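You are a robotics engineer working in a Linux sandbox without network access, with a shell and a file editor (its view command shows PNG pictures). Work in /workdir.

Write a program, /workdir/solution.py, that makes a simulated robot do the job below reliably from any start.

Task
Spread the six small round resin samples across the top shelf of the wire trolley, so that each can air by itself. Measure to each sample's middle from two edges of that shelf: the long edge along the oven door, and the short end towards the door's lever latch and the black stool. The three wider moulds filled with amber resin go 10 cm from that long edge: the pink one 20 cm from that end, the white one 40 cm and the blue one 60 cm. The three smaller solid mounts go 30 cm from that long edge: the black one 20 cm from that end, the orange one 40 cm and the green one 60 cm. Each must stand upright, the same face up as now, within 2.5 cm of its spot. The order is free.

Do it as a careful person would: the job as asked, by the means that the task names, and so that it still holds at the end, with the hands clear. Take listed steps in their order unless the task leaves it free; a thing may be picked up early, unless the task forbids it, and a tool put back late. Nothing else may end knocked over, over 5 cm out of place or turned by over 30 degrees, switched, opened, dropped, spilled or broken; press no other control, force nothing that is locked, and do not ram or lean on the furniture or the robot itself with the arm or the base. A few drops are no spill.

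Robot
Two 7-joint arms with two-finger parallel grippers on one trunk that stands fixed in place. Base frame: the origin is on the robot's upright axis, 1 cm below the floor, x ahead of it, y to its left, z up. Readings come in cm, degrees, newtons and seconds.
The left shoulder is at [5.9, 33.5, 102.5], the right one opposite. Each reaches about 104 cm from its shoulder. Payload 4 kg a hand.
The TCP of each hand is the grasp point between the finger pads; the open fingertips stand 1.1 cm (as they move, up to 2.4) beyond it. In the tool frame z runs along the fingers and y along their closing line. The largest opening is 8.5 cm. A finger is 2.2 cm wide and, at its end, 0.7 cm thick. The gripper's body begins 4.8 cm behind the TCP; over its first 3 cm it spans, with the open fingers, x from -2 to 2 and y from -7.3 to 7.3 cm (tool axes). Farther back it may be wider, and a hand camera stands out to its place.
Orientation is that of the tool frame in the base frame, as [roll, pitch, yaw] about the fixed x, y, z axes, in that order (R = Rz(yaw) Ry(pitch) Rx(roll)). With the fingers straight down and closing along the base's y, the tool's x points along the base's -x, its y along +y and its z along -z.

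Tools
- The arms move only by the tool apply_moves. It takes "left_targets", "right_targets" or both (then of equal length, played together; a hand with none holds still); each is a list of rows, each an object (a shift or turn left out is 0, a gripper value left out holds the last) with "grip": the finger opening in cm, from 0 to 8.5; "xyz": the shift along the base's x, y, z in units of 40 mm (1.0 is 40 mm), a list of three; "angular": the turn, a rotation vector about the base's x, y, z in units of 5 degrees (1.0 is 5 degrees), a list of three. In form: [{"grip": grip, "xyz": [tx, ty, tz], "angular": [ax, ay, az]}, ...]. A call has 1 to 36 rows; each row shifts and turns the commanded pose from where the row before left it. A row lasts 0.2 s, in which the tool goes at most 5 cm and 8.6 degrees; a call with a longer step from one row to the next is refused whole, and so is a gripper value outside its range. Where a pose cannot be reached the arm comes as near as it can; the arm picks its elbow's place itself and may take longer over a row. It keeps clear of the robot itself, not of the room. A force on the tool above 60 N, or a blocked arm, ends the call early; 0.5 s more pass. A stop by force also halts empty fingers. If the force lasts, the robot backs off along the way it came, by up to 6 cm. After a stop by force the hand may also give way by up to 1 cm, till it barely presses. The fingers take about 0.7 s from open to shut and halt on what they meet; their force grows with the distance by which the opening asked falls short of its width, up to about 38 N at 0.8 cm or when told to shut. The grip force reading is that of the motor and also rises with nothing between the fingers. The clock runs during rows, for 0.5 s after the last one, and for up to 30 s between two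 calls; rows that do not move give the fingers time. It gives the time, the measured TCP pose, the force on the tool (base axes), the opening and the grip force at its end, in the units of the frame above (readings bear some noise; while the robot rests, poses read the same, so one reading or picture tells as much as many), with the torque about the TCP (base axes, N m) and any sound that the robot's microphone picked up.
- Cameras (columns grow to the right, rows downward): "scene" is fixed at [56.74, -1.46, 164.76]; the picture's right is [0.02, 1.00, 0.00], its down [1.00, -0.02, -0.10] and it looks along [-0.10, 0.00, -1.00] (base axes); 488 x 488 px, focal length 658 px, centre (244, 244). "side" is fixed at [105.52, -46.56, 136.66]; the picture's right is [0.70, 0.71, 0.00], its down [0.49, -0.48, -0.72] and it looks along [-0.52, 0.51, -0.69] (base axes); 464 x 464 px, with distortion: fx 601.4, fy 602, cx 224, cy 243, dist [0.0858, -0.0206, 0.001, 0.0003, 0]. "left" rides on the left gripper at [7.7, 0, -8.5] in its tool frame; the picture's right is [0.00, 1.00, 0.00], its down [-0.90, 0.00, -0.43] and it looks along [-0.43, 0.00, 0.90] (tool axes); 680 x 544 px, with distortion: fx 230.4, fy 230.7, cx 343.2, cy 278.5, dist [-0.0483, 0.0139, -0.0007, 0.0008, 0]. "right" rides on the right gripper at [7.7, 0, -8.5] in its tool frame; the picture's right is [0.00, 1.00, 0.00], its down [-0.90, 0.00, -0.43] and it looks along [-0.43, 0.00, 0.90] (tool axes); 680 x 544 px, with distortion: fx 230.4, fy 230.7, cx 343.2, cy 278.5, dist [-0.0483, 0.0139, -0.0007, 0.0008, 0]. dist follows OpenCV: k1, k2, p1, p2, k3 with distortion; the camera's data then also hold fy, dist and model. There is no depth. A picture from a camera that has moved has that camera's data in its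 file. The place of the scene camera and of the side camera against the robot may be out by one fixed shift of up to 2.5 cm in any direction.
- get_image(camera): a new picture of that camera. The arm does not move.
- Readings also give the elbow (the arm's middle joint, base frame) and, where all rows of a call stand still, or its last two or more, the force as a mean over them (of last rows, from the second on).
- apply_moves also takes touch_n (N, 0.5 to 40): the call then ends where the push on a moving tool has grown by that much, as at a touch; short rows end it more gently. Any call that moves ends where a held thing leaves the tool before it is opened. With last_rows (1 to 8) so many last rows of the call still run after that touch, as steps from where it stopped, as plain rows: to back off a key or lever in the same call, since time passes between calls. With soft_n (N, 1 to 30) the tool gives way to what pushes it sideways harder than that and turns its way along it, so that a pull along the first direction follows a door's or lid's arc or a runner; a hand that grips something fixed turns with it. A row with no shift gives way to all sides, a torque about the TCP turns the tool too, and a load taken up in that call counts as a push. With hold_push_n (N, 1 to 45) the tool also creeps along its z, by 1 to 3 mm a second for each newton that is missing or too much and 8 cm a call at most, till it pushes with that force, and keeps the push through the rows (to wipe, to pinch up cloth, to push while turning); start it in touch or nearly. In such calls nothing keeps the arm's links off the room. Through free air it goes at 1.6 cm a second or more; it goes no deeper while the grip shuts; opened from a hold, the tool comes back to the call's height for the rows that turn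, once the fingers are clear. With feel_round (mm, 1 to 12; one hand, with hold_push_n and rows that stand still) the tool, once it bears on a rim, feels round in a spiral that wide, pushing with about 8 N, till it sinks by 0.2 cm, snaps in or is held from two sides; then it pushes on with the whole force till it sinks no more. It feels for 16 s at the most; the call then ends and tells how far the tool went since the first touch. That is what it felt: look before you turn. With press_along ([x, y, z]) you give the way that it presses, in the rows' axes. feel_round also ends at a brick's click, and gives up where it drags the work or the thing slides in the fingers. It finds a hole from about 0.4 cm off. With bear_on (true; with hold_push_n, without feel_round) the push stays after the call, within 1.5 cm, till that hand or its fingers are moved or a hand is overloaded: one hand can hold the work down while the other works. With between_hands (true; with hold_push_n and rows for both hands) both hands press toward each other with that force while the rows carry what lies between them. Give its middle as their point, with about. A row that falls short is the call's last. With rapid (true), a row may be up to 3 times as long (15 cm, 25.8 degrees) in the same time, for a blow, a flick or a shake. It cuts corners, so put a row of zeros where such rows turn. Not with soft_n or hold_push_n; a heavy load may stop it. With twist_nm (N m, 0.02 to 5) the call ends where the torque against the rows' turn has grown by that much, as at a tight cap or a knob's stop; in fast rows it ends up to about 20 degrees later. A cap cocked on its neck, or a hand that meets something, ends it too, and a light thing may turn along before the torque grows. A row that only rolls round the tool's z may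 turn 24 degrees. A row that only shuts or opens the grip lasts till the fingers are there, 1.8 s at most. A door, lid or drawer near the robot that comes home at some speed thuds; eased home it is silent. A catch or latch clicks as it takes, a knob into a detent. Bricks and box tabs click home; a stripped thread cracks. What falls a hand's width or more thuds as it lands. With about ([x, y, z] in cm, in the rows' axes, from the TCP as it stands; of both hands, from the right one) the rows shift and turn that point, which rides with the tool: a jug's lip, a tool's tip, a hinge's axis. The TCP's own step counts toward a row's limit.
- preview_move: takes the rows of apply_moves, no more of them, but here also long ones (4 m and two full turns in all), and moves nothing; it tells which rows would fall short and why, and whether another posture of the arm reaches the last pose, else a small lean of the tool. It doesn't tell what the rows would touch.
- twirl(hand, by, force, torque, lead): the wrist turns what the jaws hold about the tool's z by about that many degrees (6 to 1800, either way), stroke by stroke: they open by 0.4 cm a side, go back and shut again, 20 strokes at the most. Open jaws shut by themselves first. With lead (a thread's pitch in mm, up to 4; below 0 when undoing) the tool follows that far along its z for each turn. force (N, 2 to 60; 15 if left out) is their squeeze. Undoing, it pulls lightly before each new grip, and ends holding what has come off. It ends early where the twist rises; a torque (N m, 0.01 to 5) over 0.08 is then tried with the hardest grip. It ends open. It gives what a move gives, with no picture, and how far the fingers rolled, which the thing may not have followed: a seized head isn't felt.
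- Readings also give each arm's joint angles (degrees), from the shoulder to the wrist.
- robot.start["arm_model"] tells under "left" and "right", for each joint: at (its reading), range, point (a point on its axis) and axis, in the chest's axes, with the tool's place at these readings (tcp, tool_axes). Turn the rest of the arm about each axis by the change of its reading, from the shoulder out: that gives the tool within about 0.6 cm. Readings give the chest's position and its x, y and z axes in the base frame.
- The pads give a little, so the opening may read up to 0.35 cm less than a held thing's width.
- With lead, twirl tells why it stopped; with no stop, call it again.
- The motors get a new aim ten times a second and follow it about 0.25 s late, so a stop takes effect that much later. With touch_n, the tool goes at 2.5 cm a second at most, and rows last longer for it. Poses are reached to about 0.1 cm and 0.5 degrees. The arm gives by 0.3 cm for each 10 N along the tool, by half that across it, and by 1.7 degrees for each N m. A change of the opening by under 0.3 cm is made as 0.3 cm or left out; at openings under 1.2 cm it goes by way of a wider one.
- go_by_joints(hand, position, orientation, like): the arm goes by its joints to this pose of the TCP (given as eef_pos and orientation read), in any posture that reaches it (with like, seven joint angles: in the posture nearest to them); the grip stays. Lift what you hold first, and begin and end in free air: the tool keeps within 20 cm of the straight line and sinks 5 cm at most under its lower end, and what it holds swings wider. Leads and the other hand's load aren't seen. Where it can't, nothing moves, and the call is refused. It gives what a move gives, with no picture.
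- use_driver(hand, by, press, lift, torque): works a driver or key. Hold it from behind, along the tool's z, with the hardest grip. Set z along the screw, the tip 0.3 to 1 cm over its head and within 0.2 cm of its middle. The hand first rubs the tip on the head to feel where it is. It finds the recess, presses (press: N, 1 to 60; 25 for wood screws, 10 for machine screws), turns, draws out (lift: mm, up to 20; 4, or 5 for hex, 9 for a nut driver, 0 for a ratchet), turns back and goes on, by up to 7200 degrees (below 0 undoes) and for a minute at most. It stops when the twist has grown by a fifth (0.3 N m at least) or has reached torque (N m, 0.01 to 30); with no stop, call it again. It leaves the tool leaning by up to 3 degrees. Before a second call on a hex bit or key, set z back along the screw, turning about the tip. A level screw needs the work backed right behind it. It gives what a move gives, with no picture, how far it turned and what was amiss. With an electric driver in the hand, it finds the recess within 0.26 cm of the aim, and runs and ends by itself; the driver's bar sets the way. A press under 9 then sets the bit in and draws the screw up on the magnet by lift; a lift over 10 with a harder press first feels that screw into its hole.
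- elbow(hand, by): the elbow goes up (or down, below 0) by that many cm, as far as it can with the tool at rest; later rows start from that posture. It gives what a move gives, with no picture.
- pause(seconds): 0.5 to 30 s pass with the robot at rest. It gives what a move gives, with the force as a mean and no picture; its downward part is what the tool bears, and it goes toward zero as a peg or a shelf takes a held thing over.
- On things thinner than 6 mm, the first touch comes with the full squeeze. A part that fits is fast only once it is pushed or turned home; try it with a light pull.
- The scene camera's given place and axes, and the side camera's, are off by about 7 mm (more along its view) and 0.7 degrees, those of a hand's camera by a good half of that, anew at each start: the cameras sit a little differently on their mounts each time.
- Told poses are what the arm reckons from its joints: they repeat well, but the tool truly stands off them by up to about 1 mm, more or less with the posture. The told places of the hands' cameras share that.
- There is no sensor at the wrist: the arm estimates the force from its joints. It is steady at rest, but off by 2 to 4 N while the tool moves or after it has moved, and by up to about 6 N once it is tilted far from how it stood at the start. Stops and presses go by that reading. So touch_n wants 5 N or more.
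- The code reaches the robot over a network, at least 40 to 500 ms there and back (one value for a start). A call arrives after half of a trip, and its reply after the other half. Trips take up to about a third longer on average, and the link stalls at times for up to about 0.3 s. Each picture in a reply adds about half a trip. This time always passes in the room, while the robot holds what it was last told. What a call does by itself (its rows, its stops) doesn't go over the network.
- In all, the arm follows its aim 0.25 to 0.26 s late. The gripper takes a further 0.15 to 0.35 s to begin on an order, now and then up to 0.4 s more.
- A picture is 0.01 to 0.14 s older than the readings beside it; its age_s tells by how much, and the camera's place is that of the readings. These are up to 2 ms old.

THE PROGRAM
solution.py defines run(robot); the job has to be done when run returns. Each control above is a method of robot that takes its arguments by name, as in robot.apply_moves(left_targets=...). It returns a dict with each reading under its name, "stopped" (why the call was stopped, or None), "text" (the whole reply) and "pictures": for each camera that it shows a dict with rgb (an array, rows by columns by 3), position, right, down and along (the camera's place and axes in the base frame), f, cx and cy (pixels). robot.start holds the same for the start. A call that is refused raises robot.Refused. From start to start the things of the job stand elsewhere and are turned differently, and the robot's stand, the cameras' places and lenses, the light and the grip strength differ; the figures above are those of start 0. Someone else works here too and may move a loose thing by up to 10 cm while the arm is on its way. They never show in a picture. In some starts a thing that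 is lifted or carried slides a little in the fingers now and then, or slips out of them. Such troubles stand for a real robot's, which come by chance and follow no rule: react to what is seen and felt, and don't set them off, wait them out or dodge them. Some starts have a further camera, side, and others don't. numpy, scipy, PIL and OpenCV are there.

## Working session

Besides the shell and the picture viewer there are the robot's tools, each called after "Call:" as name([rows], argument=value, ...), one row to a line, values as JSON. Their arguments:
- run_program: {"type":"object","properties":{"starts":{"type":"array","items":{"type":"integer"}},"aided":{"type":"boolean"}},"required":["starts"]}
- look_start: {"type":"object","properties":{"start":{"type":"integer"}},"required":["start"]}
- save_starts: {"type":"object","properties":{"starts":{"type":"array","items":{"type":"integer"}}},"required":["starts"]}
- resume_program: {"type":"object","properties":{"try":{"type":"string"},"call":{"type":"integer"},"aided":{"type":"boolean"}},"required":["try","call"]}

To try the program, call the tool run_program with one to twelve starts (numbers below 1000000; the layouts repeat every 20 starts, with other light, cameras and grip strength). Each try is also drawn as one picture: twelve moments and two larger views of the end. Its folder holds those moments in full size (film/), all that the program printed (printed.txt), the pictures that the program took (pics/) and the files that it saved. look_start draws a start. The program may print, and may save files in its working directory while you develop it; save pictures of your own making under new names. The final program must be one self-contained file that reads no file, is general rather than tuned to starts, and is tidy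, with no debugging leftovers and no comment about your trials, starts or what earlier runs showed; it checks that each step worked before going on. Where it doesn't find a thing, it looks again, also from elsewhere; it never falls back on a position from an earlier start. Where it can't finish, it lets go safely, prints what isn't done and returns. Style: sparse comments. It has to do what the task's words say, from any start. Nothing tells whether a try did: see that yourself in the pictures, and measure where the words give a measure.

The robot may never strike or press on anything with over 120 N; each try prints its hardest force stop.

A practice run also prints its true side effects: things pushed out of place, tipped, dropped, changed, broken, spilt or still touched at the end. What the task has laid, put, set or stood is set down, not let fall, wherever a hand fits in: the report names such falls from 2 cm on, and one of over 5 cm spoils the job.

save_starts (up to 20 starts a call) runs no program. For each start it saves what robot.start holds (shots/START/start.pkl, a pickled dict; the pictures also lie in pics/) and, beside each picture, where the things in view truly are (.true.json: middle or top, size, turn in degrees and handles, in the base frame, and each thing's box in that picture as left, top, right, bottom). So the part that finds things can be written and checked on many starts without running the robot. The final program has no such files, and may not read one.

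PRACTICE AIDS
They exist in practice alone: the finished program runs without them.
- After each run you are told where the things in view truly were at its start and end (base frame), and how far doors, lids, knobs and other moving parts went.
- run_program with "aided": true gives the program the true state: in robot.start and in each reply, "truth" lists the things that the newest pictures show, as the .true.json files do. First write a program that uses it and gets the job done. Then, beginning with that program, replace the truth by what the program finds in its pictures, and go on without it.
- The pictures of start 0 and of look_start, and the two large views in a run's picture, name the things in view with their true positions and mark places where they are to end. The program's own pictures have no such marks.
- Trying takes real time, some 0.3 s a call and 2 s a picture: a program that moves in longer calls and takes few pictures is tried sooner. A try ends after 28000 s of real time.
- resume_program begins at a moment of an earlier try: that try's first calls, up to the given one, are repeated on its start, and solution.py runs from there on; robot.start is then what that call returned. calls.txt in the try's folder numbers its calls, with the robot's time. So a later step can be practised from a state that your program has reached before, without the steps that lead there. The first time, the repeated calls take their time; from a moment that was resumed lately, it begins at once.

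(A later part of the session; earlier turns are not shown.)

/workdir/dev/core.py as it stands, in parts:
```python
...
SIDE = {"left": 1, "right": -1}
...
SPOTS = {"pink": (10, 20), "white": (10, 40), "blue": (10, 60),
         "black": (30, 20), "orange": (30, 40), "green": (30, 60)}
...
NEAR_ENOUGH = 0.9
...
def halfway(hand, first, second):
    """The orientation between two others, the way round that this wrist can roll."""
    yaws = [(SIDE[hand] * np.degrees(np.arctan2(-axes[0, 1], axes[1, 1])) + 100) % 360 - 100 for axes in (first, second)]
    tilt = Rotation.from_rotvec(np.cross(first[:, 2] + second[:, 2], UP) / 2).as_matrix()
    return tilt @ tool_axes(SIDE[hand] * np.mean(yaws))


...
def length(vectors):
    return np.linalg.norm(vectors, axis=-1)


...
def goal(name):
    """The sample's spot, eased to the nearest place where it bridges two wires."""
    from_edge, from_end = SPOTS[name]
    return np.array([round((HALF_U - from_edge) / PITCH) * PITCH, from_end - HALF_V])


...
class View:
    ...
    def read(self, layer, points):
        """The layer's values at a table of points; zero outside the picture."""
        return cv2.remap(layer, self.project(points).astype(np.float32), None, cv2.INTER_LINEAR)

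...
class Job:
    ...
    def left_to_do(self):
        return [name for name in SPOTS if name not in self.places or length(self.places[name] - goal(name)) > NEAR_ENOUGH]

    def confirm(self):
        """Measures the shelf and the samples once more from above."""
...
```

```bash
cd /workdir && ls && ls -d */012_* 2>/dev/null; ls dev; cat dev/wrap.py; cat dev/scramble.py; cat dev/mkscr.py; cat dev/around.py; cat dev/check.py
```

```text
dev
pics
runs
shots
solution.py
start0
runs/012_start101
runs/012_start112
runs/012_start113
runs/012_start114
runs/012_start115
runs/012_start116
runs/012_start117
runs/012_start118
runs/012_start119
runs/012_start120
runs/012_start121
runs/012_start122
a.txt
around.py
avg.png
avg.py
b.txt
cal0.pkl
cal11.pkl
cal14.pkl
cal16.pkl
cal2.pkl
cal7.pkl
check.py
common.py
core.py
core_v1.py
ev_multi.py
ev_single.py
m_left0.png
m_left1.png
m_left2.png
m_right0.png
m_right1.png
m_right2.png
m_scene0.png
m_scene1.png
m_side0.png
m_side1.png
mkscr.py
mkset.py
mont.py
moves.py
r.png
replay.py
scramble.py
show_multi.py
st0.pkl
st1.pkl
st10.pkl
st11.pkl
st12.pkl
st13.pkl
st14.pkl
st15.pkl
st16.pkl
st17.pkl
st18.pkl
st19.pkl
st2.pkl
st20.pkl
st21.pkl
st22.pkl
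st23.pkl
st24.pkl
st25.pkl
st26.pkl
st27.pkl
st28.pkl
st29.pkl
st3.pkl
st30.pkl
st31.pkl
st32.pkl
st33.pkl
st34.pkl
st35.pkl
st36.pkl
st37.pkl
st38.pkl
st39.pkl
st4.pkl
st40.pkl
st41.pkl
st42.pkl
st43.pkl
st44.pkl
st45.pkl
st46.pkl
st47.pkl
st48.pkl
st49.pkl
st5.pkl
st50.pkl
st51.pkl
st52.pkl
st53.pkl
st54.pkl
st55.pkl
st56.pkl
st57.pkl
st58.pkl
st59.pkl
st6.pkl
st7.pkl
st8.pkl
st9.pkl
t.png
t1.py
t10.py
t2.py
t3.py
t4.py
t5.py
t6.py
t7.py
t8.py
t9.py
tab.py
vis.py
wrap.py


# ---- development wrapper ----
_run = run
def run(robot):
    import pickle, time, traceback
    np.set_printoptions(suppress=True)
    log = []
    state = {}
    def wrap(obj, name, show):
        f = getattr(obj, name) if not isinstance(obj, dict) else obj[name]
        f = getattr(f, 'orig', f)
        def g(*a, **k):
            r = f(*a, **k); show(r, *a, **k); return r
        g.orig = f
        if isinstance(obj, dict): obj[name] = g
        else: setattr(obj, name, g)
    G = globals()
    wrap(G, 'locate', lambda r, views, shelf, name, *a, **k: print('   other' if a[1:] == ((12, 12),) and len(views) == 1 else '   locate', name, len(views), r[0].round(2), '%.2f' % r[1]))
    def shl(r, views, *a, **k): print('   settle', len(views), r.centre.round(2), round(r.yaw, 2), np.round(rod_contrast(views, r), 2), views[0].mounting.round(2), views[-1].mounting.round(2))
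    wrap(G, 'settle_shelf', shl)
    def gl(r, self, hand, poses, *a, **k):
        d = self.reading; p = self.pose(hand)[0]
        print('   glide', hand, 't', d['t'], self.shelf.from_base(p).round(2), 'err %.2f' % length(p - poses[-1][0]), 'F', d[hand + '_force'], 'gap', d[hand + '_finger_gap'], d[hand + '_finger_force'], 'j', np.round(d[hand + '_joint angles']).astype(int).tolist(), 'ez', d[hand + '_elbow'][2], ('STOP ' + r[:110]) if r else '')
    wrap(Job, 'glide', gl)
    def lk(r, self, hand):
        log.append(dict(hand=hand, reading={k: v for k, v in self.reading.items() if k not in ('pictures', 'text', 'arm_model')}, shelf=(self.shelf.centre, self.shelf.yaw), mounting=r.mounting.copy(), white=r.white, places=dict(self.places)))
        state['job'] = self
        print('   look', len(log) - 1, hand)
    wrap(Job, 'look', lk)
    wrap(Job, 'next_transfer', lambda r, self, *a: print('PLAN', r and [np.round(x, 1).tolist() if not isinstance(x, str) else x for x in r], 'shelf', self.shelf.centre.round(2), round(self.shelf.yaw, 2), 'drive', len(self.drive)))
    replies = []
    class Proxy:
        start, Refused = robot.start, robot.Refused
        def __getattr__(self, name):
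            f = getattr(robot, name)
            def g(**k):
                r = f(**k)
                replies.append((name, k, {a: b for a, b in r.items() if a not in ('pictures', 'arm_model')}))
                odd = {a: b for a, b in r.items() if a not in robot.start and 'allow a turn' not in a and 'mean force' not in a and 'stopped in' not in a and a not in ('stopped', 'text', 'pictures', 'truth')}
                if odd and name != 'get_image': print('   EXTRA', len(replies), name, str(odd)[:200])
                if r.get('stopped') and name == 'go_by_joints': print('JOINT STOP', r['stopped'])
                return r
            return g
    try:
        _run(Proxy())
    finally:
        pickle.dump((robot.start.get('truth'), replies), open('replies.pkl', 'wb'))
        pickle.dump(log, open('log.pkl', 'wb'))
        print(' ' * 2500)


_plain = _run
def _run(robot):
    global goal
    true_goal = goal
    rng = np.random.default_rng(int(robot.start['pictures']['left']['rgb'].sum()))
    LOC = {'white':(-10,11.5),'pink':(10,11.5),'blue':(10,-8.5),'black':(0,10),'orange':(0,-3),'green':(0,-12)}
    spots = {}
    for n in rng.permutation(list(SPOTS)):
        while True:
            a = rng.uniform(0, 7); kind = rng.random()
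            if kind < 0.35 and spots:
                m = list(spots)[rng.integers(len(spots))]
                p = spots[m] + (size(n)[0] + size(m)[0] + 1.1) * np.array([np.cos(a), np.sin(a)])
            elif kind < 0.5:
                p = true_goal(list(SPOTS)[rng.integers(6)]) + rng.uniform(-2, 2, 2)
            else:
                p = (np.array(LOC[n]) if rng.random() < 0.5 else true_goal(n)) + rng.uniform(7, 10) * np.array([np.cos(a), np.sin(a)])
            if abs(p[0]) < 17.6 and abs(p[1]) < 32 and length(p - (0, -31)) > 6.5 and all(length(p - q) > size(n)[0] + size(m)[0] + 1.05 for m, q in spots.items()):
                spots[n] = p
                break
    print('SCRAMBLE', {str(n): p.round(1).tolist() for n, p in spots.items()})
    goal = lambda n: spots[n]
    job = Job(robot)
    inner = job.next_transfer
    class Enough(Exception): pass
    def nt(names):
        r = inner(names)
        if r is None: raise Enough
        return r
    job.next_transfer = nt
    try: job.work()
    except Enough: print('scramble left', job.left_to_do())
    goal = true_goal
    for h in SIDE: job.park(h)
    for h in SIDE: job.glide(h, [(np.array([52, SIDE[h] * 24, 90.]), tool_axes(0))])
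    start = dict(job.reading, pictures={h: robot.get_image(camera=h)['pictures'][h] for h in SIDE})
    type(robot).start = start
    print('SCRAMBLED')
    _plain(robot)
w=open('/workdir/dev/wrap.py').read().replace("_run = run\n","")
s=open('/workdir/dev/core.py').read()+"\n_run = run\n"+open('/workdir/dev/scramble.py').read()+w
open('/workdir/solution.py','w').write(s)
import sys,pickle,numpy as np
run,a,b=sys.argv[1],int(sys.argv[2]),int(sys.argv[3])
t0,rep=pickle.load(open('/workdir/runs/'+run+'/replies.pkl','rb'))
print('==',run)
for k in range(a-1,b):
    n,args,r=rep[k]
    if n!='apply_moves': print(k+1,n);continue
    h='left' if 'left_targets' in args else 'right';p=np.array(r[h+'_eef_pos'])
    t=min([t for t in r['truth'] if 'resin' in t['name']],key=lambda t:np.linalg.norm(t['centre']-p))
    print(k+1,len(args[h+'_targets']),args[h+'_targets'][0].get('grip'),r['t'],p,r[h+'_orientation'],'gap',r[h+'_finger_gap'],r[h+'_finger_force'],'F',r[h+'_force'],t['centre'],t['tilt'],t['foot_top_z'],(r['stopped'] or '')[28:60])
import sys,pickle,glob,numpy as np
from common import LOC
G={'pink':(9.55,-18.5),'white':(9.55,1.5),'blue':(9.55,21.5),'black':(-10.45,-18.5),'orange':(-10.45,1.5),'green':(-10.45,21.5)}
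def frame(th):
    sh=[t for t in th if 'top shelf' in t['name']][0]
    a=np.radians(sh['yaw']);R=np.array([[np.cos(a),np.sin(a)],[-np.sin(a),np.cos(a)]])
    A=[(0,0)];B=[sh['top'][:2]]
    for t in th:
        if 'resin' in t['name']:
            l=R@(np.array(t['centre'][:2])-sh['top'][:2]);n=min(LOC,key=lambda k:np.hypot(*(l-LOC[k])))
            A.append(LOC[n]);B.append(t['centre'][:2])
    A=np.array(A,float);B=np.array(B);a0=A-A.mean(0);b0=B-B.mean(0)
    yaw=np.arctan2((a0[:,0]*b0[:,1]-a0[:,1]*b0[:,0]).sum(),(a0*b0).sum())
    return np.array(sh['top']),np.array([[np.cos(yaw),-np.sin(yaw),0],[np.sin(yaw),np.cos(yaw),0],[0,0,1]])
for d in sorted(sum([glob.glob('/workdir/runs/'+p) for p in sys.argv[1:]],[]),key=lambda d:(d.split('/')[-1][:3],int(d.split('start')[-1]))):
    t0,rep=pickle.load(open(d+'/replies.pkl','rb'))
    msgs=[l.strip() for l in open(d+'/printed.txt') if l.strip() and not l.startswith(('   ','PLAN'))]
    line=d.split('/')[-1]+' t=%d calls=%d '%([r for r in rep if 't' in r[2]][-1][2]['t'],len(rep))
    ev=[]
    fmax=0
    for k,(n,a,r) in enumerate(rep):
        if r.get('stopped') and 'changed by as much' not in r['stopped']: ev.append(f'{k+1} STOP '+r['stopped'][:120])
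        for h in('left','right'):
            if h+'_force' in r: fmax=max(fmax,np.linalg.norm(r[h+'_force']))
        for key in r:
            if 'sound' in key or 'heard' in key: ev.append(f'{k+1} {key} {r[key]}')
    line+='Fmax %.0f '%fmax
    if t0:
        c,R=frame(t0);top=c
        held=None
        for k,(n,a,r) in enumerate(rep):
            for t in r['truth']:
                if 'top shelf' in t['name']: top=np.array(t['top'])
            if n=='apply_moves':
                h='left' if 'left_targets' in a else 'right';p=np.array(r[h+'_eef_pos'])
                s=[t for t in r['truth'] if 'resin' in t['name']]
                if not s: continue
                t=min(s,key=lambda t:np.linalg.norm(t['centre']-p));o=np.array(t['centre'])-p
                if r[h+'_finger_gap']<4.4:
                    if held is None: held=o
                    elif abs(o[2]-held[2])>0.25 or t['tilt']>3: ev.append(f'{k+1} slide {t["name"][-5:]} {(o-held).round(1)} tilt {t["tilt"]} gap {r[h+"_finger_gap"]}');held=o
                else: held=None
        ends={}
        looks=[r for n,a,r in rep if n=='get_image'][-4:]
        for r in looks:
            for t in r['truth']:
                if 'resin' in t['name']:
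                    l=(np.array(t['centre'])-top)@R
                    n=min([g for g in G if (g in('pink','white','blue'))==('mould' in t['name'])],key=lambda g:np.hypot(*(l[:2]-G[g])))
                    ends[n]=max(ends.get(n,(0,0)),(np.hypot(*(l[:2]-G[n])),t['tilt']))
        ok=len(ends)==6 and all(e[0]<2.5 and e[1]<5 for e in ends.values())
        line+=('OK ' if ok else 'FAIL ')+' '.join('%s %.1f/%d'%(n[:3],*ends[n]) for n in G if n in ends)+' trolley %.1f'%np.linalg.norm(top-c)
    print(line)
    for e in ev+[m for m in msgs if 'All six' not in m]: print('      ',e[:170])
```

```bash
cd /workdir && for r in 113 122; do echo == $r; grep -n -B14 -A2 "Looking again" runs/012_start$r/printed.txt | cut -c1-200; done; ls runs/012_start113/pics | head -8
```

```text
== 113
150-   other orange 1 [-9.65  1.67] 1.00
151-   other blue 1 [ 9.92 -8.34] 0.06
152-   other white 1 [9.53 1.51] 0.23
153-   locate green 1 [-9.73 21.54] 0.82
154-PLAN [11.3, 'black', 'left', 0, 113.7, 8.5, [-9.6, -18.4], -25.4, 5.1] shelf [60.42  6.52 57.52] -1.1 drive 12
155-   glide left t 153.8 [ 6.9  14.76  9.62] err 0.12 F [-0.5, -0.3, -0.7] gap 5.12 0.1 j [6, 68, -12, 62, 14, 51, 48] ez 117.99 
156-   look 20 left
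157-   other pink 1 [10.02 11.41] 1.00
158-   other orange 1 [-9.71  1.64] 0.99
159-   other green 1 [-11.73  13.54] 0.00
160-   other blue 1 [ 5.63 -0.09] 0.01
161-   other white 1 [9.56 1.74] 0.98
162-   locate black 1 [ 7.04 14.31] 0.07
163-   locate black 1 [-4.76  4.39] 0.29
164:Looking again: the black sample was not seen standing where expected.
165-   glide left t 158.0 [-1.62 14.79 30.99] err 0.05 F [-1.4, 0.0, -0.7] gap 8.51 0.1 j [4, 41, -15, 79, 11, 61, 46] ez 134.4 
166-   glide left t 167.6 [-0.16 11.09 30.99] err 0.18 F [-1.1, -1.0, -0.2] gap 8.51 0.1 j [-5, 50, -43, 72, 34, 70, 137] ez 129.81 
== 122
167-   other blue 1 [ 9.93 -8.56] 0.61
168-   other black 1 [ -9.56 -18.24] 1.00
169-   other white 1 [9.81 1.58] 0.34
170-   locate green 1 [ -0.1  -12.04] 0.64
171-   locate green 1 [ -0.1  -12.04] 0.64
172-   glide left t 139.1 [ -0.73 -11.94   2.97] err 0.09 F [-1.3, -1.1, 0.2] gap 8.52 0.0 j [52, 89, 51, 46, 121, -39, -1] ez 102.79 
173-   look 22 left
174-   other pink 1 [9.54 8.88] 0.01
175-   other orange 1 [-4.8  -1.93] 0.01
176-   other blue 1 [ 9.87 -8.38] 0.07
177-   other black 1 [ -2.18 -14.64] 0.43
178-   other white 1 [-1.71 -9.97] 0.00
179-   locate green 1 [ -0.16 -12.04] 0.37
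180-   locate green 1 [ -0.16 -12.04] 0.37
181:Looking again: the green sample was not seen standing where expected.
182-   glide left t 141.2 [ -0.83 -11.94   9.07] err 0.12 F [0.5, -1.0, 1.5] gap 8.52 0.1 j [53, 83, 52, 50, 122, -42, 0] ez 107.39 
183-   glide left t 143.5 [ -5.36 -11.97  30.93] err 0.09 F [0.4, -2.7, 1.6] gap 8.52 0.0 j [61, 62, 60, 60, 130, -56, 0] ez 121.6 
000_left.json
000_left.png
000_right.json
000_right.png
000_scene.json
000_scene.png
000_side.json
000_side.png
```

```bash
cd /workdir && grep -n "black" runs/012_start113/printed.txt | cut -c1-140 | head -50; ls runs/012_start113/pics/*.png | sed -n 22,28p;  ls runs/012_start122/pics/*.png | sed -n 24,30p
```

```text
22:   locate black 6 [ 0.12 10.03] 0.85
28:   other black 1 [-0.03 10.09] 0.88
36:   other black 1 [-0.52 10.07] 0.30
44:   other black 1 [-3.94  9.23] 0.31
55:   other black 1 [ 0.12 10.09] 0.81
61:PLAN [10.0, 'black', 'right', 10, 22.4, 8.5, [-9.6, -18.4], 6.1, 5.1] shelf [60.44  6.56 57.52] -1.14 drive 12
69:   locate black 1 [0.08 9.99] 0.96
77:   locate black 1 [ 0.5  10.17] 0.04
78:   locate black 1 [ 6.82 14.85] 0.85
79:The way to the black sample has changed; aiming again.
85:   other black 1 [ 6.86 14.75] 0.76
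93:   other black 1 [-4.78  6.26] 0.20
101:   other black 1 [-0.73  8.79] 0.04
112:   other black 1 [ 6.77 14.89] 0.87
121:   other black 1 [2.18 3.41] 0.12
129:   other black 1 [14.44  7.87] 0.14
137:   other black 1 [4.73 3.02] 0.02
148:   other black 1 [-0.32  2.89] 0.27
154:PLAN [11.3, 'black', 'left', 0, 113.7, 8.5, [-9.6, -18.4], -25.4, 5.1] shelf [60.42  6.52 57.52] -1.1 drive 12
162:   locate black 1 [ 7.04 14.31] 0.07
163:   locate black 1 [-4.76  4.39] 0.29
164:Looking again: the black sample was not seen standing where expected.
185:   locate black 6 [ 6.76 14.82] 0.75
188:PLAN [28.6, 'black', 'left', 0, 113.7, 8.5, [-9.6, -18.4], 34.5, 5.1] shelf [60.44  6.45 57.53] -1.1 drive 13
197:   locate black 1 [ 7.04 14.25] 0.10
198:   locate black 1 [-2.56  2.31] 0.26
206:   locate black 1 [ 6.77 14.7 ] 0.95
214:   locate black 1 [ 6.69 14.76] 0.89
225:   locate black 1 [ -9.54 -18.37] 0.87
229:   other black 1 [  2.06 -10.74] 0.16
237:   other black 1 [  2.06 -10.49] 0.23
245:   other black 1 [  0.6  -10.07] 0.11
256:   other black 1 [-21.14 -29.97] 0.00
265:   other black 1 [-21.14 -29.97] 0.00
273:   other black 1 [-21.14 -29.97] 0.00
281:   other black 1 [-21.14 -29.97] 0.00
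292:   other black 1 [  0.18 -19.42] 0.11
310:   locate black 4 [ -9.65 -18.31] 0.78
runs/012_start113/pics/073_left.png
runs/012_start113/pics/075_left.png
runs/012_start113/pics/084_left.png
runs/012_start113/pics/088_left.png
runs/012_start113/pics/093_left.png
runs/012_start113/pics/096_left.png
runs/012_start113/pics/098_left.png
runs/012_start122/pics/082_left.png
runs/012_start122/pics/086_left.png
runs/012_start122/pics/088_left.png
runs/012_start122/pics/090_left.png
runs/012_start122/pics/097_left.png
runs/012_start122/pics/100_left.png
runs/012_start122/pics/102_left.png
```

View /workdir/runs/012_start113/pics/084_left.png

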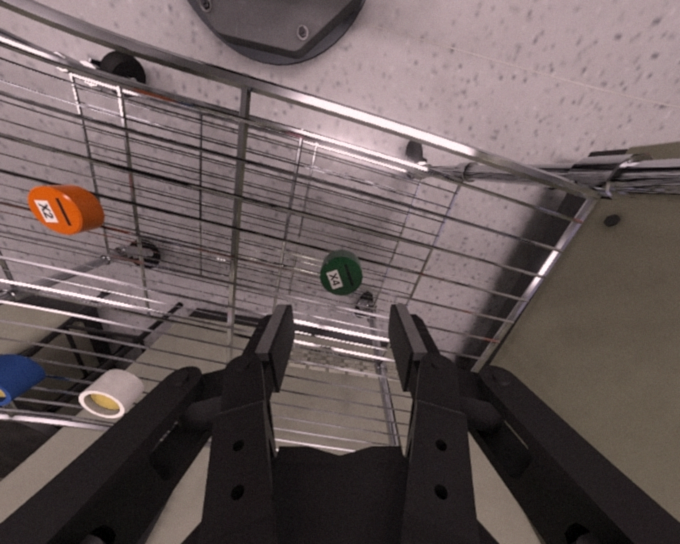

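View /workdir/runs/012_start122/pics/088_left.png

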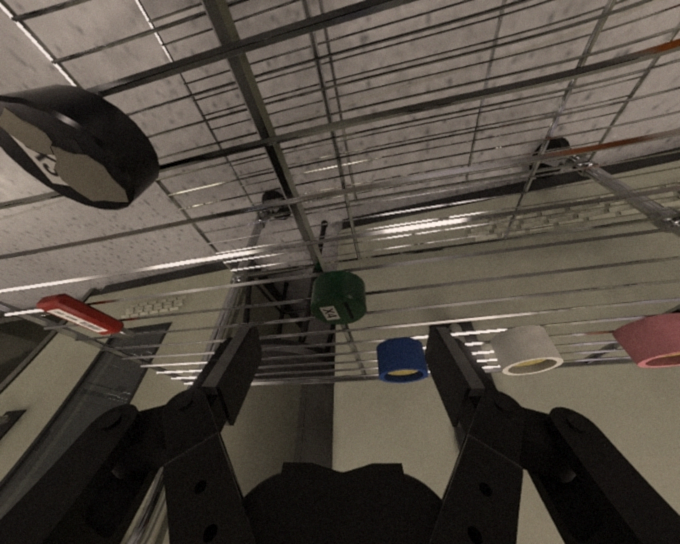

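```bash
cd /workdir && python -c "
from PIL import Image
a=Image.open('runs/012_start113/pics/088_left.png');b=Image.open('runs/012_start122/pics/090_left.png')
m=Image.new('RGB',(1360,544));m.paste(a,(0,0));m.paste(b,(680,0));m.save('dev/miss_pair.png')"
```

```text
(no output)
```

View /workdir/dev/miss_pair.png

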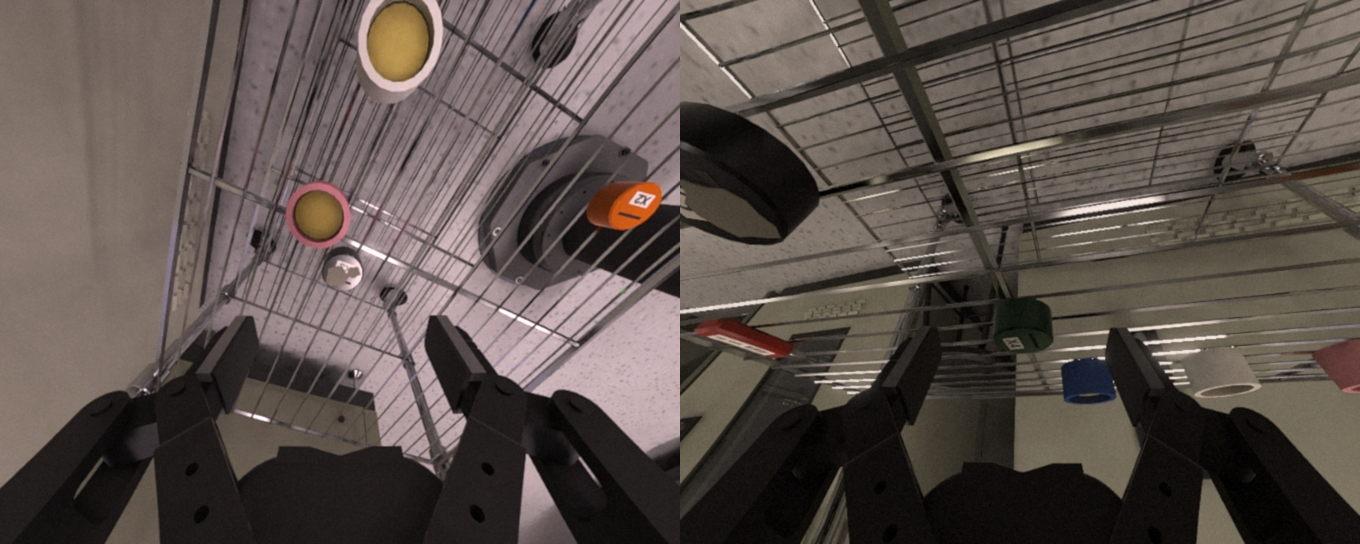

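```bash
cd /workdir && awk 'length>120{print FILENAME":"NR": "length}' dev/core.py; python -m pyflakes dev/core.py 2>&1 | head; python - <<'E'
import ast,re
s=open('/workdir/dev/core.py').read()
t=ast.parse(s)
names=set()
for n in ast.walk(t):
    if isinstance(n,(ast.FunctionDef,ast.ClassDef)): names.add(n.name)
    if isinstance(n,ast.Name) and isinstance(n.ctx,ast.Store): names.add(n.id)
    if isinstance(n,ast.Attribute) and isinstance(n.ctx,ast.Store): names.add(n.attr)
print([n for n in names if len(re.findall(r'\b'+n+r'\b',s))<2])
E
```

```text
dev/core.py:55: 121
dev/core.py:673: 122
python3.13: No module named pyflakes
['run']
```

```bash
cd /workdir && python - <<'E'
p='dev/core.py';s=open(p).read()
s=s.replace('''    yaws = [(SIDE[hand] * np.degrees(np.arctan2(-axes[0, 1], axes[1, 1])) + 100) % 360 - 100 for axes in (first, second)]
''','''    yaws = [(SIDE[hand] * np.degrees(np.arctan2(-axes[0, 1], axes[1, 1])) + 100) % 360 - 100
            for axes in (first, second)]
''')
s=s.replace('''        return [name for name in SPOTS if name not in self.places or length(self.places[name] - goal(name)) > NEAR_ENOUGH]
''','''        return [name for name in SPOTS
                if name not in self.places or length(self.places[name] - goal(name)) > NEAR_ENOUGH]
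''')
open(p,'w').write(s)
E
cp dev/core.py solution.py && python -c "import solution" && grep -nE "open\(|pickle|truth" solution.py; wc -l solution.py; md5sum solution.py
```

```text
729 solution.py
88f9b6d00c9f7b69c20bd6766628670c  solution.py
```

Call:
run_program(starts=[1000,1001,1002,1003,1004,1005,1006,1007,1008,1009])

```text
start 1000: the program ran to its end; ended at 247 s after 111 calls; force stops 0; side effects: none; picture: runs/013_start1000/film.png
truly, at the start (base frame, cm): filled resin mould middle [69.1, 3.6, 60.7], turned 4.0 degrees; wire trolley top shelf top [59.2, -7.9, 59.4], turned 0.0 degrees; filled resin mould middle [49.1, 3.5, 60.7], turned 4.0 degrees; filled resin mould middle [69.2, -16.4, 60.7], turned 4.0 degrees; resin mount middle [59.1, 2.1, 60.3], turned 4.0 degrees; resin mount middle [59.2, -10.9, 60.3], turned 4.0 degrees; resin mount middle [59.2, -19.9, 60.3], turned 4.0 degrees; flash drive middle [59.4, -38.9, 59.9], turned 4.0 degrees; bake oven door latch middle [98.1, -10.2, 86.0], turned to 0.0 degrees (shut 0.0, open 90.0)
truly, at the end (base frame, cm): filled resin mould middle [69.0, -26.4, 60.7], turned -20.0 degrees; wire trolley top shelf top [59.2, -7.9, 59.4], turned 0.0 degrees; filled resin mould middle [68.9, -6.3, 60.7], turned -13.0 degrees; filled resin mould middle [68.7, 13.6, 60.7], turned 26.0 degrees; resin mount middle [49.5, -26.3, 60.3], turned -20.0 degrees; resin mount middle [49.5, -6.5, 60.3], turned 13.0 degrees; resin mount middle [49.4, 13.5, 60.3], turned 37.0 degrees; flash drive middle [59.4, -38.9, 59.9], turned 4.0 degrees
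truly, parts that move: bake oven door latch turns from 0 (shut) to 90 (open) degrees: 0 at the start, 0 to 0 on the way, 0 at the end; bake oven door turns from 0 (shut) to 100 (open) degrees: 0 at the start, 0 to 0 on the way, 0 at the end
All six samples stand at their spots.

start 1001: the program ran to its end; ended at 237 s after 112 calls; force stops 0; side effects: none; picture: runs/013_start1001/film.png
truly, at the start (base frame, cm): filled resin mould middle [70.3, 27.1, 59.0], turned -6.0 degrees; wire trolley top shelf top [58.6, 17.4, 57.7], turned -9.0 degrees; filled resin mould middle [50.5, 30.3, 59.0], turned -6.0 degrees; filled resin mould middle [67.1, 7.4, 59.0], turned -6.0 degrees; resin mount middle [60.2, 27.2, 58.6], turned -6.0 degrees; resin mount middle [58.1, 14.4, 58.6], turned -6.0 degrees; resin mount middle [56.6, 5.5, 58.6], turned -6.0 degrees; flash drive middle [53.6, -13.2, 58.2], turned -6.0 degrees; bake oven door latch middle [93.1, -25.5, 84.4], turned to 0.0 degrees (shut 0.0, open 90.0)
truly, at the end (base frame, cm): filled resin mould middle [65.1, -2.3, 59.0], turned -32.0 degrees; wire trolley top shelf top [58.6, 17.4, 57.7], turned -9.0 degrees; filled resin mould middle [68.5, 17.3, 59.0], turned -17.0 degrees; filled resin mould middle [71.7, 37.1, 59.0], turned 21.0 degrees; resin mount middle [46.0, 0.7, 58.6], turned -39.0 degrees; resin mount middle [49.4, 20.7, 58.6], turned 3.0 degrees; resin mount middle [52.6, 40.1, 58.6], turned 31.0 degrees
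truly, parts that move: bake oven door latch turns from 0 (shut) to 90 (open) degrees: 0 at the start, 0 to 0 on the way, 0 at the end; bake oven door turns from 0 (shut) to 100 (open) degrees: 0 at the start, 0 to 0 on the way, 0 at the end
All six samples stand at their spots.

start 1002: the program ran to its end; ended at 328 s after 158 calls; force stops 0; side effects: none; picture: runs/013_start1002/film.png
truly, at the start (base frame, cm): filled resin mould middle [83.7, 14.0, 59.3], turned 2.0 degrees; wire trolley top shelf top [73.5, 2.7, 58.0], turned -1.0 degrees; filled resin mould middle [63.7, 14.3, 59.3], turned 2.0 degrees; filled resin mould middle [83.4, -6.0, 59.3], turned 2.0 degrees; resin mount middle [73.7, 12.7, 58.9], turned 2.0 degrees; resin mount middle [73.5, -0.3, 58.9], turned 2.0 degrees; resin mount middle [73.3, -9.3, 58.9], turned 2.0 degrees; flash drive middle [73.0, -28.3, 58.5], turned 2.0 degrees
truly, at the end (base frame, cm): filled resin mould middle [82.8, -16.0, 59.3], turned -23.0 degrees; wire trolley top shelf top [73.5, 2.7, 58.0], turned -1.0 degrees; filled resin mould middle [83.3, 3.8, 59.3], turned -34.0 degrees; filled resin mould middle [83.6, 24.1, 59.3], turned 8.0 degrees; resin mount middle [63.6, -15.6, 58.9], turned -21.0 degrees; resin mount middle [64.1, 4.5, 58.9], turned 2.0 degrees; resin mount middle [64.4, 24.4, 58.9], turned 36.0 degrees
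truly, parts that move: bake oven door turns from 0 (shut) to 100 (open) degrees: 0 at the start, 0 to 0 on the way, 0 at the end; bake oven door latch turns from 0 (shut) to 90 (open) degrees: 0 at the start, 0 to 0 on the way, 0 at the end
The way to the orange sample has changed; aiming again.
The white sample was not carried all the way; looking for it again.
The green sample was not carried all the way; looking for it again.
All six samples stand at their spots.

start 1003: the program ran to its end; ended at 256 s after 132 calls; force stops 0; side effects: none; picture: runs/013_start1003/film.png
truly, at the start (base frame, cm): filled resin mould middle [71.8, 9.0, 60.3], turned 0.0 degrees; wire trolley top shelf top [61.0, -1.8, 59.0], turned -4.0 degrees; filled resin mould middle [51.8, 10.3, 60.3], turned 0.0 degrees; filled resin mould middle [70.4, -11.0, 60.3], turned 0.0 degrees; resin mount middle [61.7, 8.1, 59.9], turned 0.0 degrees; resin mount middle [60.8, -4.8, 59.9], turned 0.0 degrees; resin mount middle [60.2, -13.8, 59.9], turned 0.0 degrees; flash drive middle [58.9, -32.8, 59.5], turned 0.0 degrees; bake oven door latch middle [99.7, -16.2, 85.6], turned to 0.0 degrees (shut 0.0, open 90.0)
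truly, at the end (base frame, cm): filled resin mould middle [69.6, -20.9, 60.3], turned -23.0 degrees; wire trolley top shelf top [61.1, -1.8, 59.0], turned -4.0 degrees; filled resin mould middle [70.8, -0.9, 60.3], turned -18.0 degrees; filled resin mould middle [72.2, 18.9, 60.3], turned 24.0 degrees; resin mount middle [50.3, -19.6, 59.9], turned -59.0 degrees; resin mount middle [51.5, 0.4, 59.9], turned 8.0 degrees; resin mount middle [52.7, 20.4, 59.9], turned 29.0 degrees; flash drive middle [58.9, -32.8, 59.5], turned 0.0 degrees
truly, parts that move: bake oven door latch turns from 0 (shut) to 90 (open) degrees: 0 at the start, 0 to 0 on the way, 0 at the end; bake oven door turns from 0 (shut) to 100 (open) degrees: 0 at the start, 0 to 0 on the way, 0 at the end
The way to the black sample has changed; aiming again.
The black sample was not carried all the way; looking for it again.
All six samples stand at their spots.

start 1004: the program ran to its end; ended at 260 s after 111 calls; force stops 0; side effects: none; picture: runs/013_start1004/film.png
truly, at the start (base frame, cm): filled resin mould middle [69.2, 26.9, 58.8], turned -2.0 degrees; wire trolley top shelf top [58.1, 16.5, 57.5], turned -6.0 degrees; filled resin mould middle [49.3, 28.9, 58.8], turned -2.0 degrees; filled resin mould middle [67.2, 7.0, 58.8], turned -2.0 degrees; resin mount middle [59.1, 26.4, 58.4], turned -2.0 degrees; resin mount middle [57.8, 13.5, 58.4], turned -2.0 degrees; resin mount middle [56.9, 4.5, 58.4], turned -2.0 degrees; flash drive middle [55.0, -14.4, 58.0], turned -2.0 degrees; bake oven door latch middle [95.4, -21.9, 84.2], turned to 0.0 degrees (shut 0.0, open 90.0)
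truly, at the end (base frame, cm): filled resin mould middle [65.9, -2.9, 58.8], turned -27.0 degrees; wire trolley top shelf top [58.1, 16.5, 57.5], turned -6.0 degrees; filled resin mould middle [68.0, 17.1, 58.8], turned -11.0 degrees; filled resin mould middle [69.7, 36.9, 58.8], turned 24.0 degrees; resin mount middle [46.7, -0.9, 58.4], turned -35.0 degrees; resin mount middle [48.7, 19.2, 58.4], turned 6.0 degrees; resin mount middle [50.8, 38.9, 58.4], turned 33.0 degrees
truly, parts that move: bake oven door latch turns from 0 (shut) to 90 (open) degrees: 0 at the start, 0 to 0 on the way, 0 at the end; bake oven door turns from 0 (shut) to 100 (open) degrees: 0 at the start, 0 to 0 on the way, 0 at the end
All six samples stand at their spots.

start 1005: the program ran to its end; ended at 216 s after 115 calls; force stops 0; side effects: none; picture: runs/013_start1005/film.png
truly, at the start (base frame, cm): filled resin mould middle [72.8, 16.2, 60.1], turned 2.0 degrees; wire trolley top shelf top [62.4, 5.0, 58.8], turned -2.0 degrees; filled resin mould middle [52.8, 16.9, 60.1], turned 2.0 degrees; filled resin mould middle [72.1, -3.8, 60.1], turned 2.0 degrees; resin mount middle [62.8, 15.0, 59.7], turned 2.0 degrees; resin mount middle [62.3, 2.0, 59.7], turned 2.0 degrees; resin mount middle [62.0, -7.0, 59.7], turned 2.0 degrees; flash drive middle [61.4, -26.0, 59.3], turned 2.0 degrees; bake oven door latch middle [101.9, -20.2, 85.4], turned to 0.0 degrees (shut 0.0, open 90.0)
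truly, at the end (base frame, cm): filled resin mould middle [71.5, -13.7, 60.1], turned -20.0 degrees; wire trolley top shelf top [62.4, 5.0, 58.8], turned -2.0 degrees; filled resin mould middle [72.2, 6.4, 60.1], turned -1.0 degrees; filled resin mould middle [72.7, 26.2, 60.1], turned 25.0 degrees; resin mount middle [52.2, -13.0, 59.7], turned -15.0 degrees; resin mount middle [53.0, 7.0, 59.7], turned 10.0 degrees; resin mount middle [53.5, 26.9, 59.7], turned 29.0 degrees; flash drive middle [61.4, -26.0, 59.3], turned 2.0 degrees
truly, parts that move: bake oven door latch turns from 0 (shut) to 90 (open) degrees: 0 at the start, 0 to 0 on the way, 0 at the end; bake oven door turns from 0 (shut) to 100 (open) degrees: 0 at the start, 0 to 0 on the way, 0 at the end
The way to the green sample has changed; aiming again.
All six samples stand at their spots.

start 1006: the program ran to its end; ended at 263 s after 123 calls; force stops 0; side effects: none; picture: runs/013_start1006/film.png
truly, at the start (base frame, cm): filled resin mould middle [66.7, 17.7, 59.6], turned 4.0 degrees; wire trolley top shelf top [56.9, 6.1, 58.3], turned 1.0 degrees; filled resin mould middle [46.7, 17.4, 59.6], turned 4.0 degrees; filled resin mould middle [67.0, -2.3, 59.6], turned 4.0 degrees; resin mount middle [56.7, 16.1, 59.2], turned 4.0 degrees; resin mount middle [56.9, 3.1, 59.2], turned 4.0 degrees; resin mount middle [57.1, -5.9, 59.2], turned 4.0 degrees; flash drive middle [57.3, -24.9, 58.8], turned 4.0 degrees
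truly, at the end (base frame, cm): filled resin mould middle [66.7, -12.1, 59.6], turned -18.0 degrees; wire trolley top shelf top [56.9, 6.1, 58.3], turned 1.0 degrees; filled resin mould middle [66.5, 7.8, 59.6], turned -13.0 degrees; filled resin mould middle [66.2, 27.9, 59.6], turned 29.0 degrees; resin mount middle [47.5, -12.4, 59.2], turned -17.0 degrees; resin mount middle [47.4, 7.6, 59.2], turned 14.0 degrees; resin mount middle [46.9, 27.4, 59.2], turned 32.0 degrees; flash drive middle [57.3, -24.9, 58.8], turned 4.0 degrees
truly, parts that move: bake oven door turns from 0 (shut) to 100 (open) degrees: 0 at the start, 0 to 0 on the way, 0 at the end
The black sample was not carried all the way; looking for it again.
All six samples stand at their spots.

start 1007: the program ran to its end; ended at 218 s after 116 calls; force stops 0; side effects: none; picture: runs/013_start1007/film.png
truly, at the start (base frame, cm): filled resin mould middle [73.2, 6.0, 59.0], turned 6.0 degrees; wire trolley top shelf top [63.7, -5.9, 57.7], turned 2.0 degrees; filled resin mould middle [53.2, 5.2, 59.0], turned 6.0 degrees; filled resin mould middle [74.0, -14.0, 59.0], turned 6.0 degrees; resin mount middle [63.3, 4.1, 58.6], turned 6.0 degrees; resin mount middle [63.8, -8.9, 58.6], turned 6.0 degrees; resin mount middle [64.2, -17.9, 58.6], turned 6.0 degrees; flash drive middle [65.0, -36.8, 58.1], turned 6.0 degrees
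truly, at the end (base frame, cm): filled resin mould middle [74.1, -23.7, 59.0], turned -19.0 degrees; wire trolley top shelf top [63.7, -5.9, 57.7], turned 2.0 degrees; filled resin mould middle [73.3, -3.8, 59.0], turned -10.0 degrees; filled resin mould middle [72.7, 16.1, 59.0], turned 27.0 degrees; resin mount middle [54.7, -24.5, 58.6], turned -16.0 degrees; resin mount middle [54.0, -4.6, 58.6], turned 14.0 degrees; resin mount middle [53.1, 15.3, 58.6], turned 37.0 degrees; flash drive middle [65.0, -36.8, 58.1], turned 6.0 degrees
truly, parts that move: bake oven door latch turns from 0 (shut) to 90 (open) degrees: 0 at the start, 0 to 0 on the way, 0 at the end; bake oven door turns from 0 (shut) to 100 (open) degrees: 0 at the start, 0 to 0 on the way, 0 at the end
The way to the pink sample has changed; aiming again.
All six samples stand at their spots.

start 1008: the program ran to its end; ended at 266 s after 111 calls; force stops 0; side effects: none; picture: runs/013_start1008/film.png
truly, at the start (base frame, cm): filled resin mould middle [67.6, 23.1, 59.2], turned 0.0 degrees; wire trolley top shelf top [56.8, 12.3, 57.9], turned -4.0 degrees; filled resin mould middle [47.7, 24.5, 59.2], turned 0.0 degrees; filled resin mould middle [66.2, 3.2, 59.2], turned 0.0 degrees; resin mount middle [57.5, 22.3, 58.8], turned 0.0 degrees; resin mount middle [56.6, 9.4, 58.8], turned 0.0 degrees; resin mount middle [56.0, 0.4, 58.8], turned 0.0 degrees; flash drive middle [54.7, -18.6, 58.3], turned 0.0 degrees
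truly, at the end (base frame, cm): filled resin mould middle [65.2, -6.6, 59.2], turned -25.0 degrees; wire trolley top shelf top [56.9, 12.3, 57.9], turned -4.0 degrees; filled resin mould middle [66.6, 13.4, 59.2], turned -7.0 degrees; filled resin mould middle [67.8, 33.2, 59.2], turned 26.0 degrees; resin mount middle [45.8, -5.3, 58.8], turned -32.0 degrees; resin mount middle [47.3, 14.7, 58.8], turned 7.0 degrees; resin mount middle [48.7, 34.5, 58.8], turned 35.0 degrees
truly, parts that move: bake oven door latch turns from 0 (shut) to 90 (open) degrees: 0 at the start, 0 to 0 on the way, 0 at the end; bake oven door turns from 0 (shut) to 100 (open) degrees: 0 at the start, 0 to 0 on the way, 0 at the end
All six samples stand at their spots.

start 1009: the program ran to its end; ended at 216 s after 111 calls; force stops 0; side effects: none; picture: runs/013_start1009/film.png
truly, at the start (base frame, cm): filled resin mould middle [74.8, 16.7, 60.1], turned -2.0 degrees; wire trolley top shelf top [63.7, 6.2, 58.8], turned -6.0 degrees; filled resin mould middle [54.9, 18.6, 60.1], turned -2.0 degrees; filled resin mould middle [72.8, -3.2, 60.1], turned -2.0 degrees; resin mount middle [64.7, 16.1, 59.7], turned -2.0 degrees; resin mount middle [63.4, 3.2, 59.7], turned -2.0 degrees; resin mount middle [62.6, -5.8, 59.7], turned -2.0 degrees; flash drive middle [60.7, -24.7, 59.3], turned -2.0 degrees
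truly, at the end (base frame, cm): filled resin mould middle [71.8, -13.1, 60.1], turned -23.0 degrees; wire trolley top shelf top [63.7, 6.2, 58.8], turned -6.0 degrees; filled resin mould middle [73.6, 6.9, 60.1], turned -7.0 degrees; filled resin mould middle [75.4, 26.7, 60.1], turned 21.0 degrees; resin mount middle [52.3, -11.3, 59.7], turned -29.0 degrees; resin mount middle [54.2, 8.8, 59.7], turned 7.0 degrees; resin mount middle [56.2, 28.5, 59.7], turned 27.0 degrees; flash drive middle [60.7, -24.7, 59.3], turned -2.0 degrees
truly, parts that move: bake oven door turns from 0 (shut) to 100 (open) degrees: 0 at the start, 0 to 0 on the way, 0 at the end; bake oven door latch turns from 0 (shut) to 90 (open) degrees: 0 at the start, 0 to 0 on the way, 0 at the end
All six samples stand at their spots.
```

```bash
cd /workdir && ls runs/013_start1002 runs/013_start1002/film; cat > dev/measure.py <<'E'
import sys,numpy as np
N=['pink','white','blue','black','orange','green']
LOC=np.array([(10,11.5),(-10,11.5),(10,-8.5),(0,10),(0,-3),(0,-12),(0,-31)])
G=np.array([(9.55,-18.5),(9.55,1.5),(9.55,21.5),(-10.45,-18.5),(-10.45,1.5),(-10.45,21.5)])
for l in sys.stdin:
    if not l.strip(): continue
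    a=l.split();s=a[0];x=np.array(a[1:],float)
    black,drive,c,end=x[:2],x[2:4],x[4:6],x[6:].reshape(6,2)
    v=(black-drive)/np.linalg.norm(black-drive);u=np.array([v[1],-v[0]])
    e=np.linalg.norm((end-c)@np.array([u,v]).T-G,axis=1)
    print(s,' '.join('%s %.1f'%t for t in zip(N,e)),'max %.1f'%e.max())
E
python dev/measure.py <<'E'
1000 59.1 2.1 59.4 -38.9 59.2 -7.9 69.0 -26.4 68.9 -6.3 68.7 13.6 49.5 -26.3 49.5 -6.5 49.4 13.5
1001 60.2 27.2 53.6 -13.2 58.6 17.4 65.1 -2.3 68.5 17.3 71.7 37.1 46.0 0.7 49.4 20.7 52.6 40.1
1002 73.7 12.7 73.0 -28.3 73.5 2.7 82.8 -16.0 83.3 3.8 83.6 24.1 63.6 -15.6 64.1 4.5 64.4 24.4
1003 61.7 8.1 58.9 -32.8 61.1 -1.8 69.6 -20.9 70.8 -0.9 72.2 18.9 50.3 -19.6 51.5 0.4 52.7 20.4
1004 59.1 26.4 55.0 -14.4 58.1 16.5 65.9 -2.9 68.0 17.1 69.7 36.9 46.7 -0.9 48.7 19.2 50.8 38.9
1005 62.8 15.0 61.4 -26.0 62.4 5.0 71.5 -13.7 72.2 6.4 72.7 26.2 52.2 -13.0 53.0 7.0 53.5 26.9
1006 56.7 16.1 57.3 -24.9 56.9 6.1 66.7 -12.1 66.5 7.8 66.2 27.9 47.5 -12.4 47.4 7.6 46.9 27.4
1007 63.3 4.1 65.0 -36.8 63.7 -5.9 74.1 -23.7 73.3 -3.8 72.7 16.1 54.7 -24.5 54.0 -4.6 53.1 15.3
1008 57.5 22.3 54.7 -18.6 56.9 12.3 65.2 -6.6 66.6 13.4 67.8 33.2 45.8 -5.3 47.3 14.7 48.7 34.5
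1009 64.7 16.1 60.7 -24.7 63.7 6.2 71.8 -13.1 73.6 6.9 75.4 26.7 52.3 -11.3 54.2 8.8 56.2 28.5
E
grep -n -iE "left the|slip|thud|stopp" runs/013_start1002/calls.txt | cut -c1-200 | head
```

```text
runs/013_start1002:
calls.txt
film
film.png
pics
printed.txt
solution.py

runs/013_start1002/film:
00_0s.png
01_20s.png
02_40s.png
03_72s.png
04_97s.png
05_118s.png
06_140s.png
07_169s.png
08_200s.png
09_236s.png
10_279s.png
11_328s.png
1000 pink 0.1 white 0.2 blue 0.1 black 0.6 orange 0.8 green 0.8 max 0.8
1001 pink 0.1 white 0.2 blue 0.2 black 0.7 orange 0.9 green 0.9 max 0.9
1002 pink 0.1 white 0.3 blue 0.2 black 0.9 orange 1.0 green 1.0 max 1.0
1003 pink 0.2 white 0.1 blue 0.1 black 0.9 orange 0.7 green 0.6 max 0.9
1004 pink 0.2 white 0.3 blue 0.1 black 0.8 orange 0.9 green 0.9 max 0.9
1005 pink 0.2 white 0.3 blue 0.0 black 0.9 orange 1.0 green 0.8 max 1.0
1006 pink 0.2 white 0.1 blue 0.2 black 0.8 orange 1.0 green 0.8 max 1.0
1007 pink 0.3 white 0.2 blue 0.4 black 0.7 orange 0.8 green 0.7 max 0.8
1008 pink 0.2 white 0.3 blue 0.1 black 0.6 orange 0.7 green 0.8 max 0.8
1009 pink 0.4 white 0.3 blue 0.1 black 0.8 orange 0.8 green 0.8 max 0.8
```

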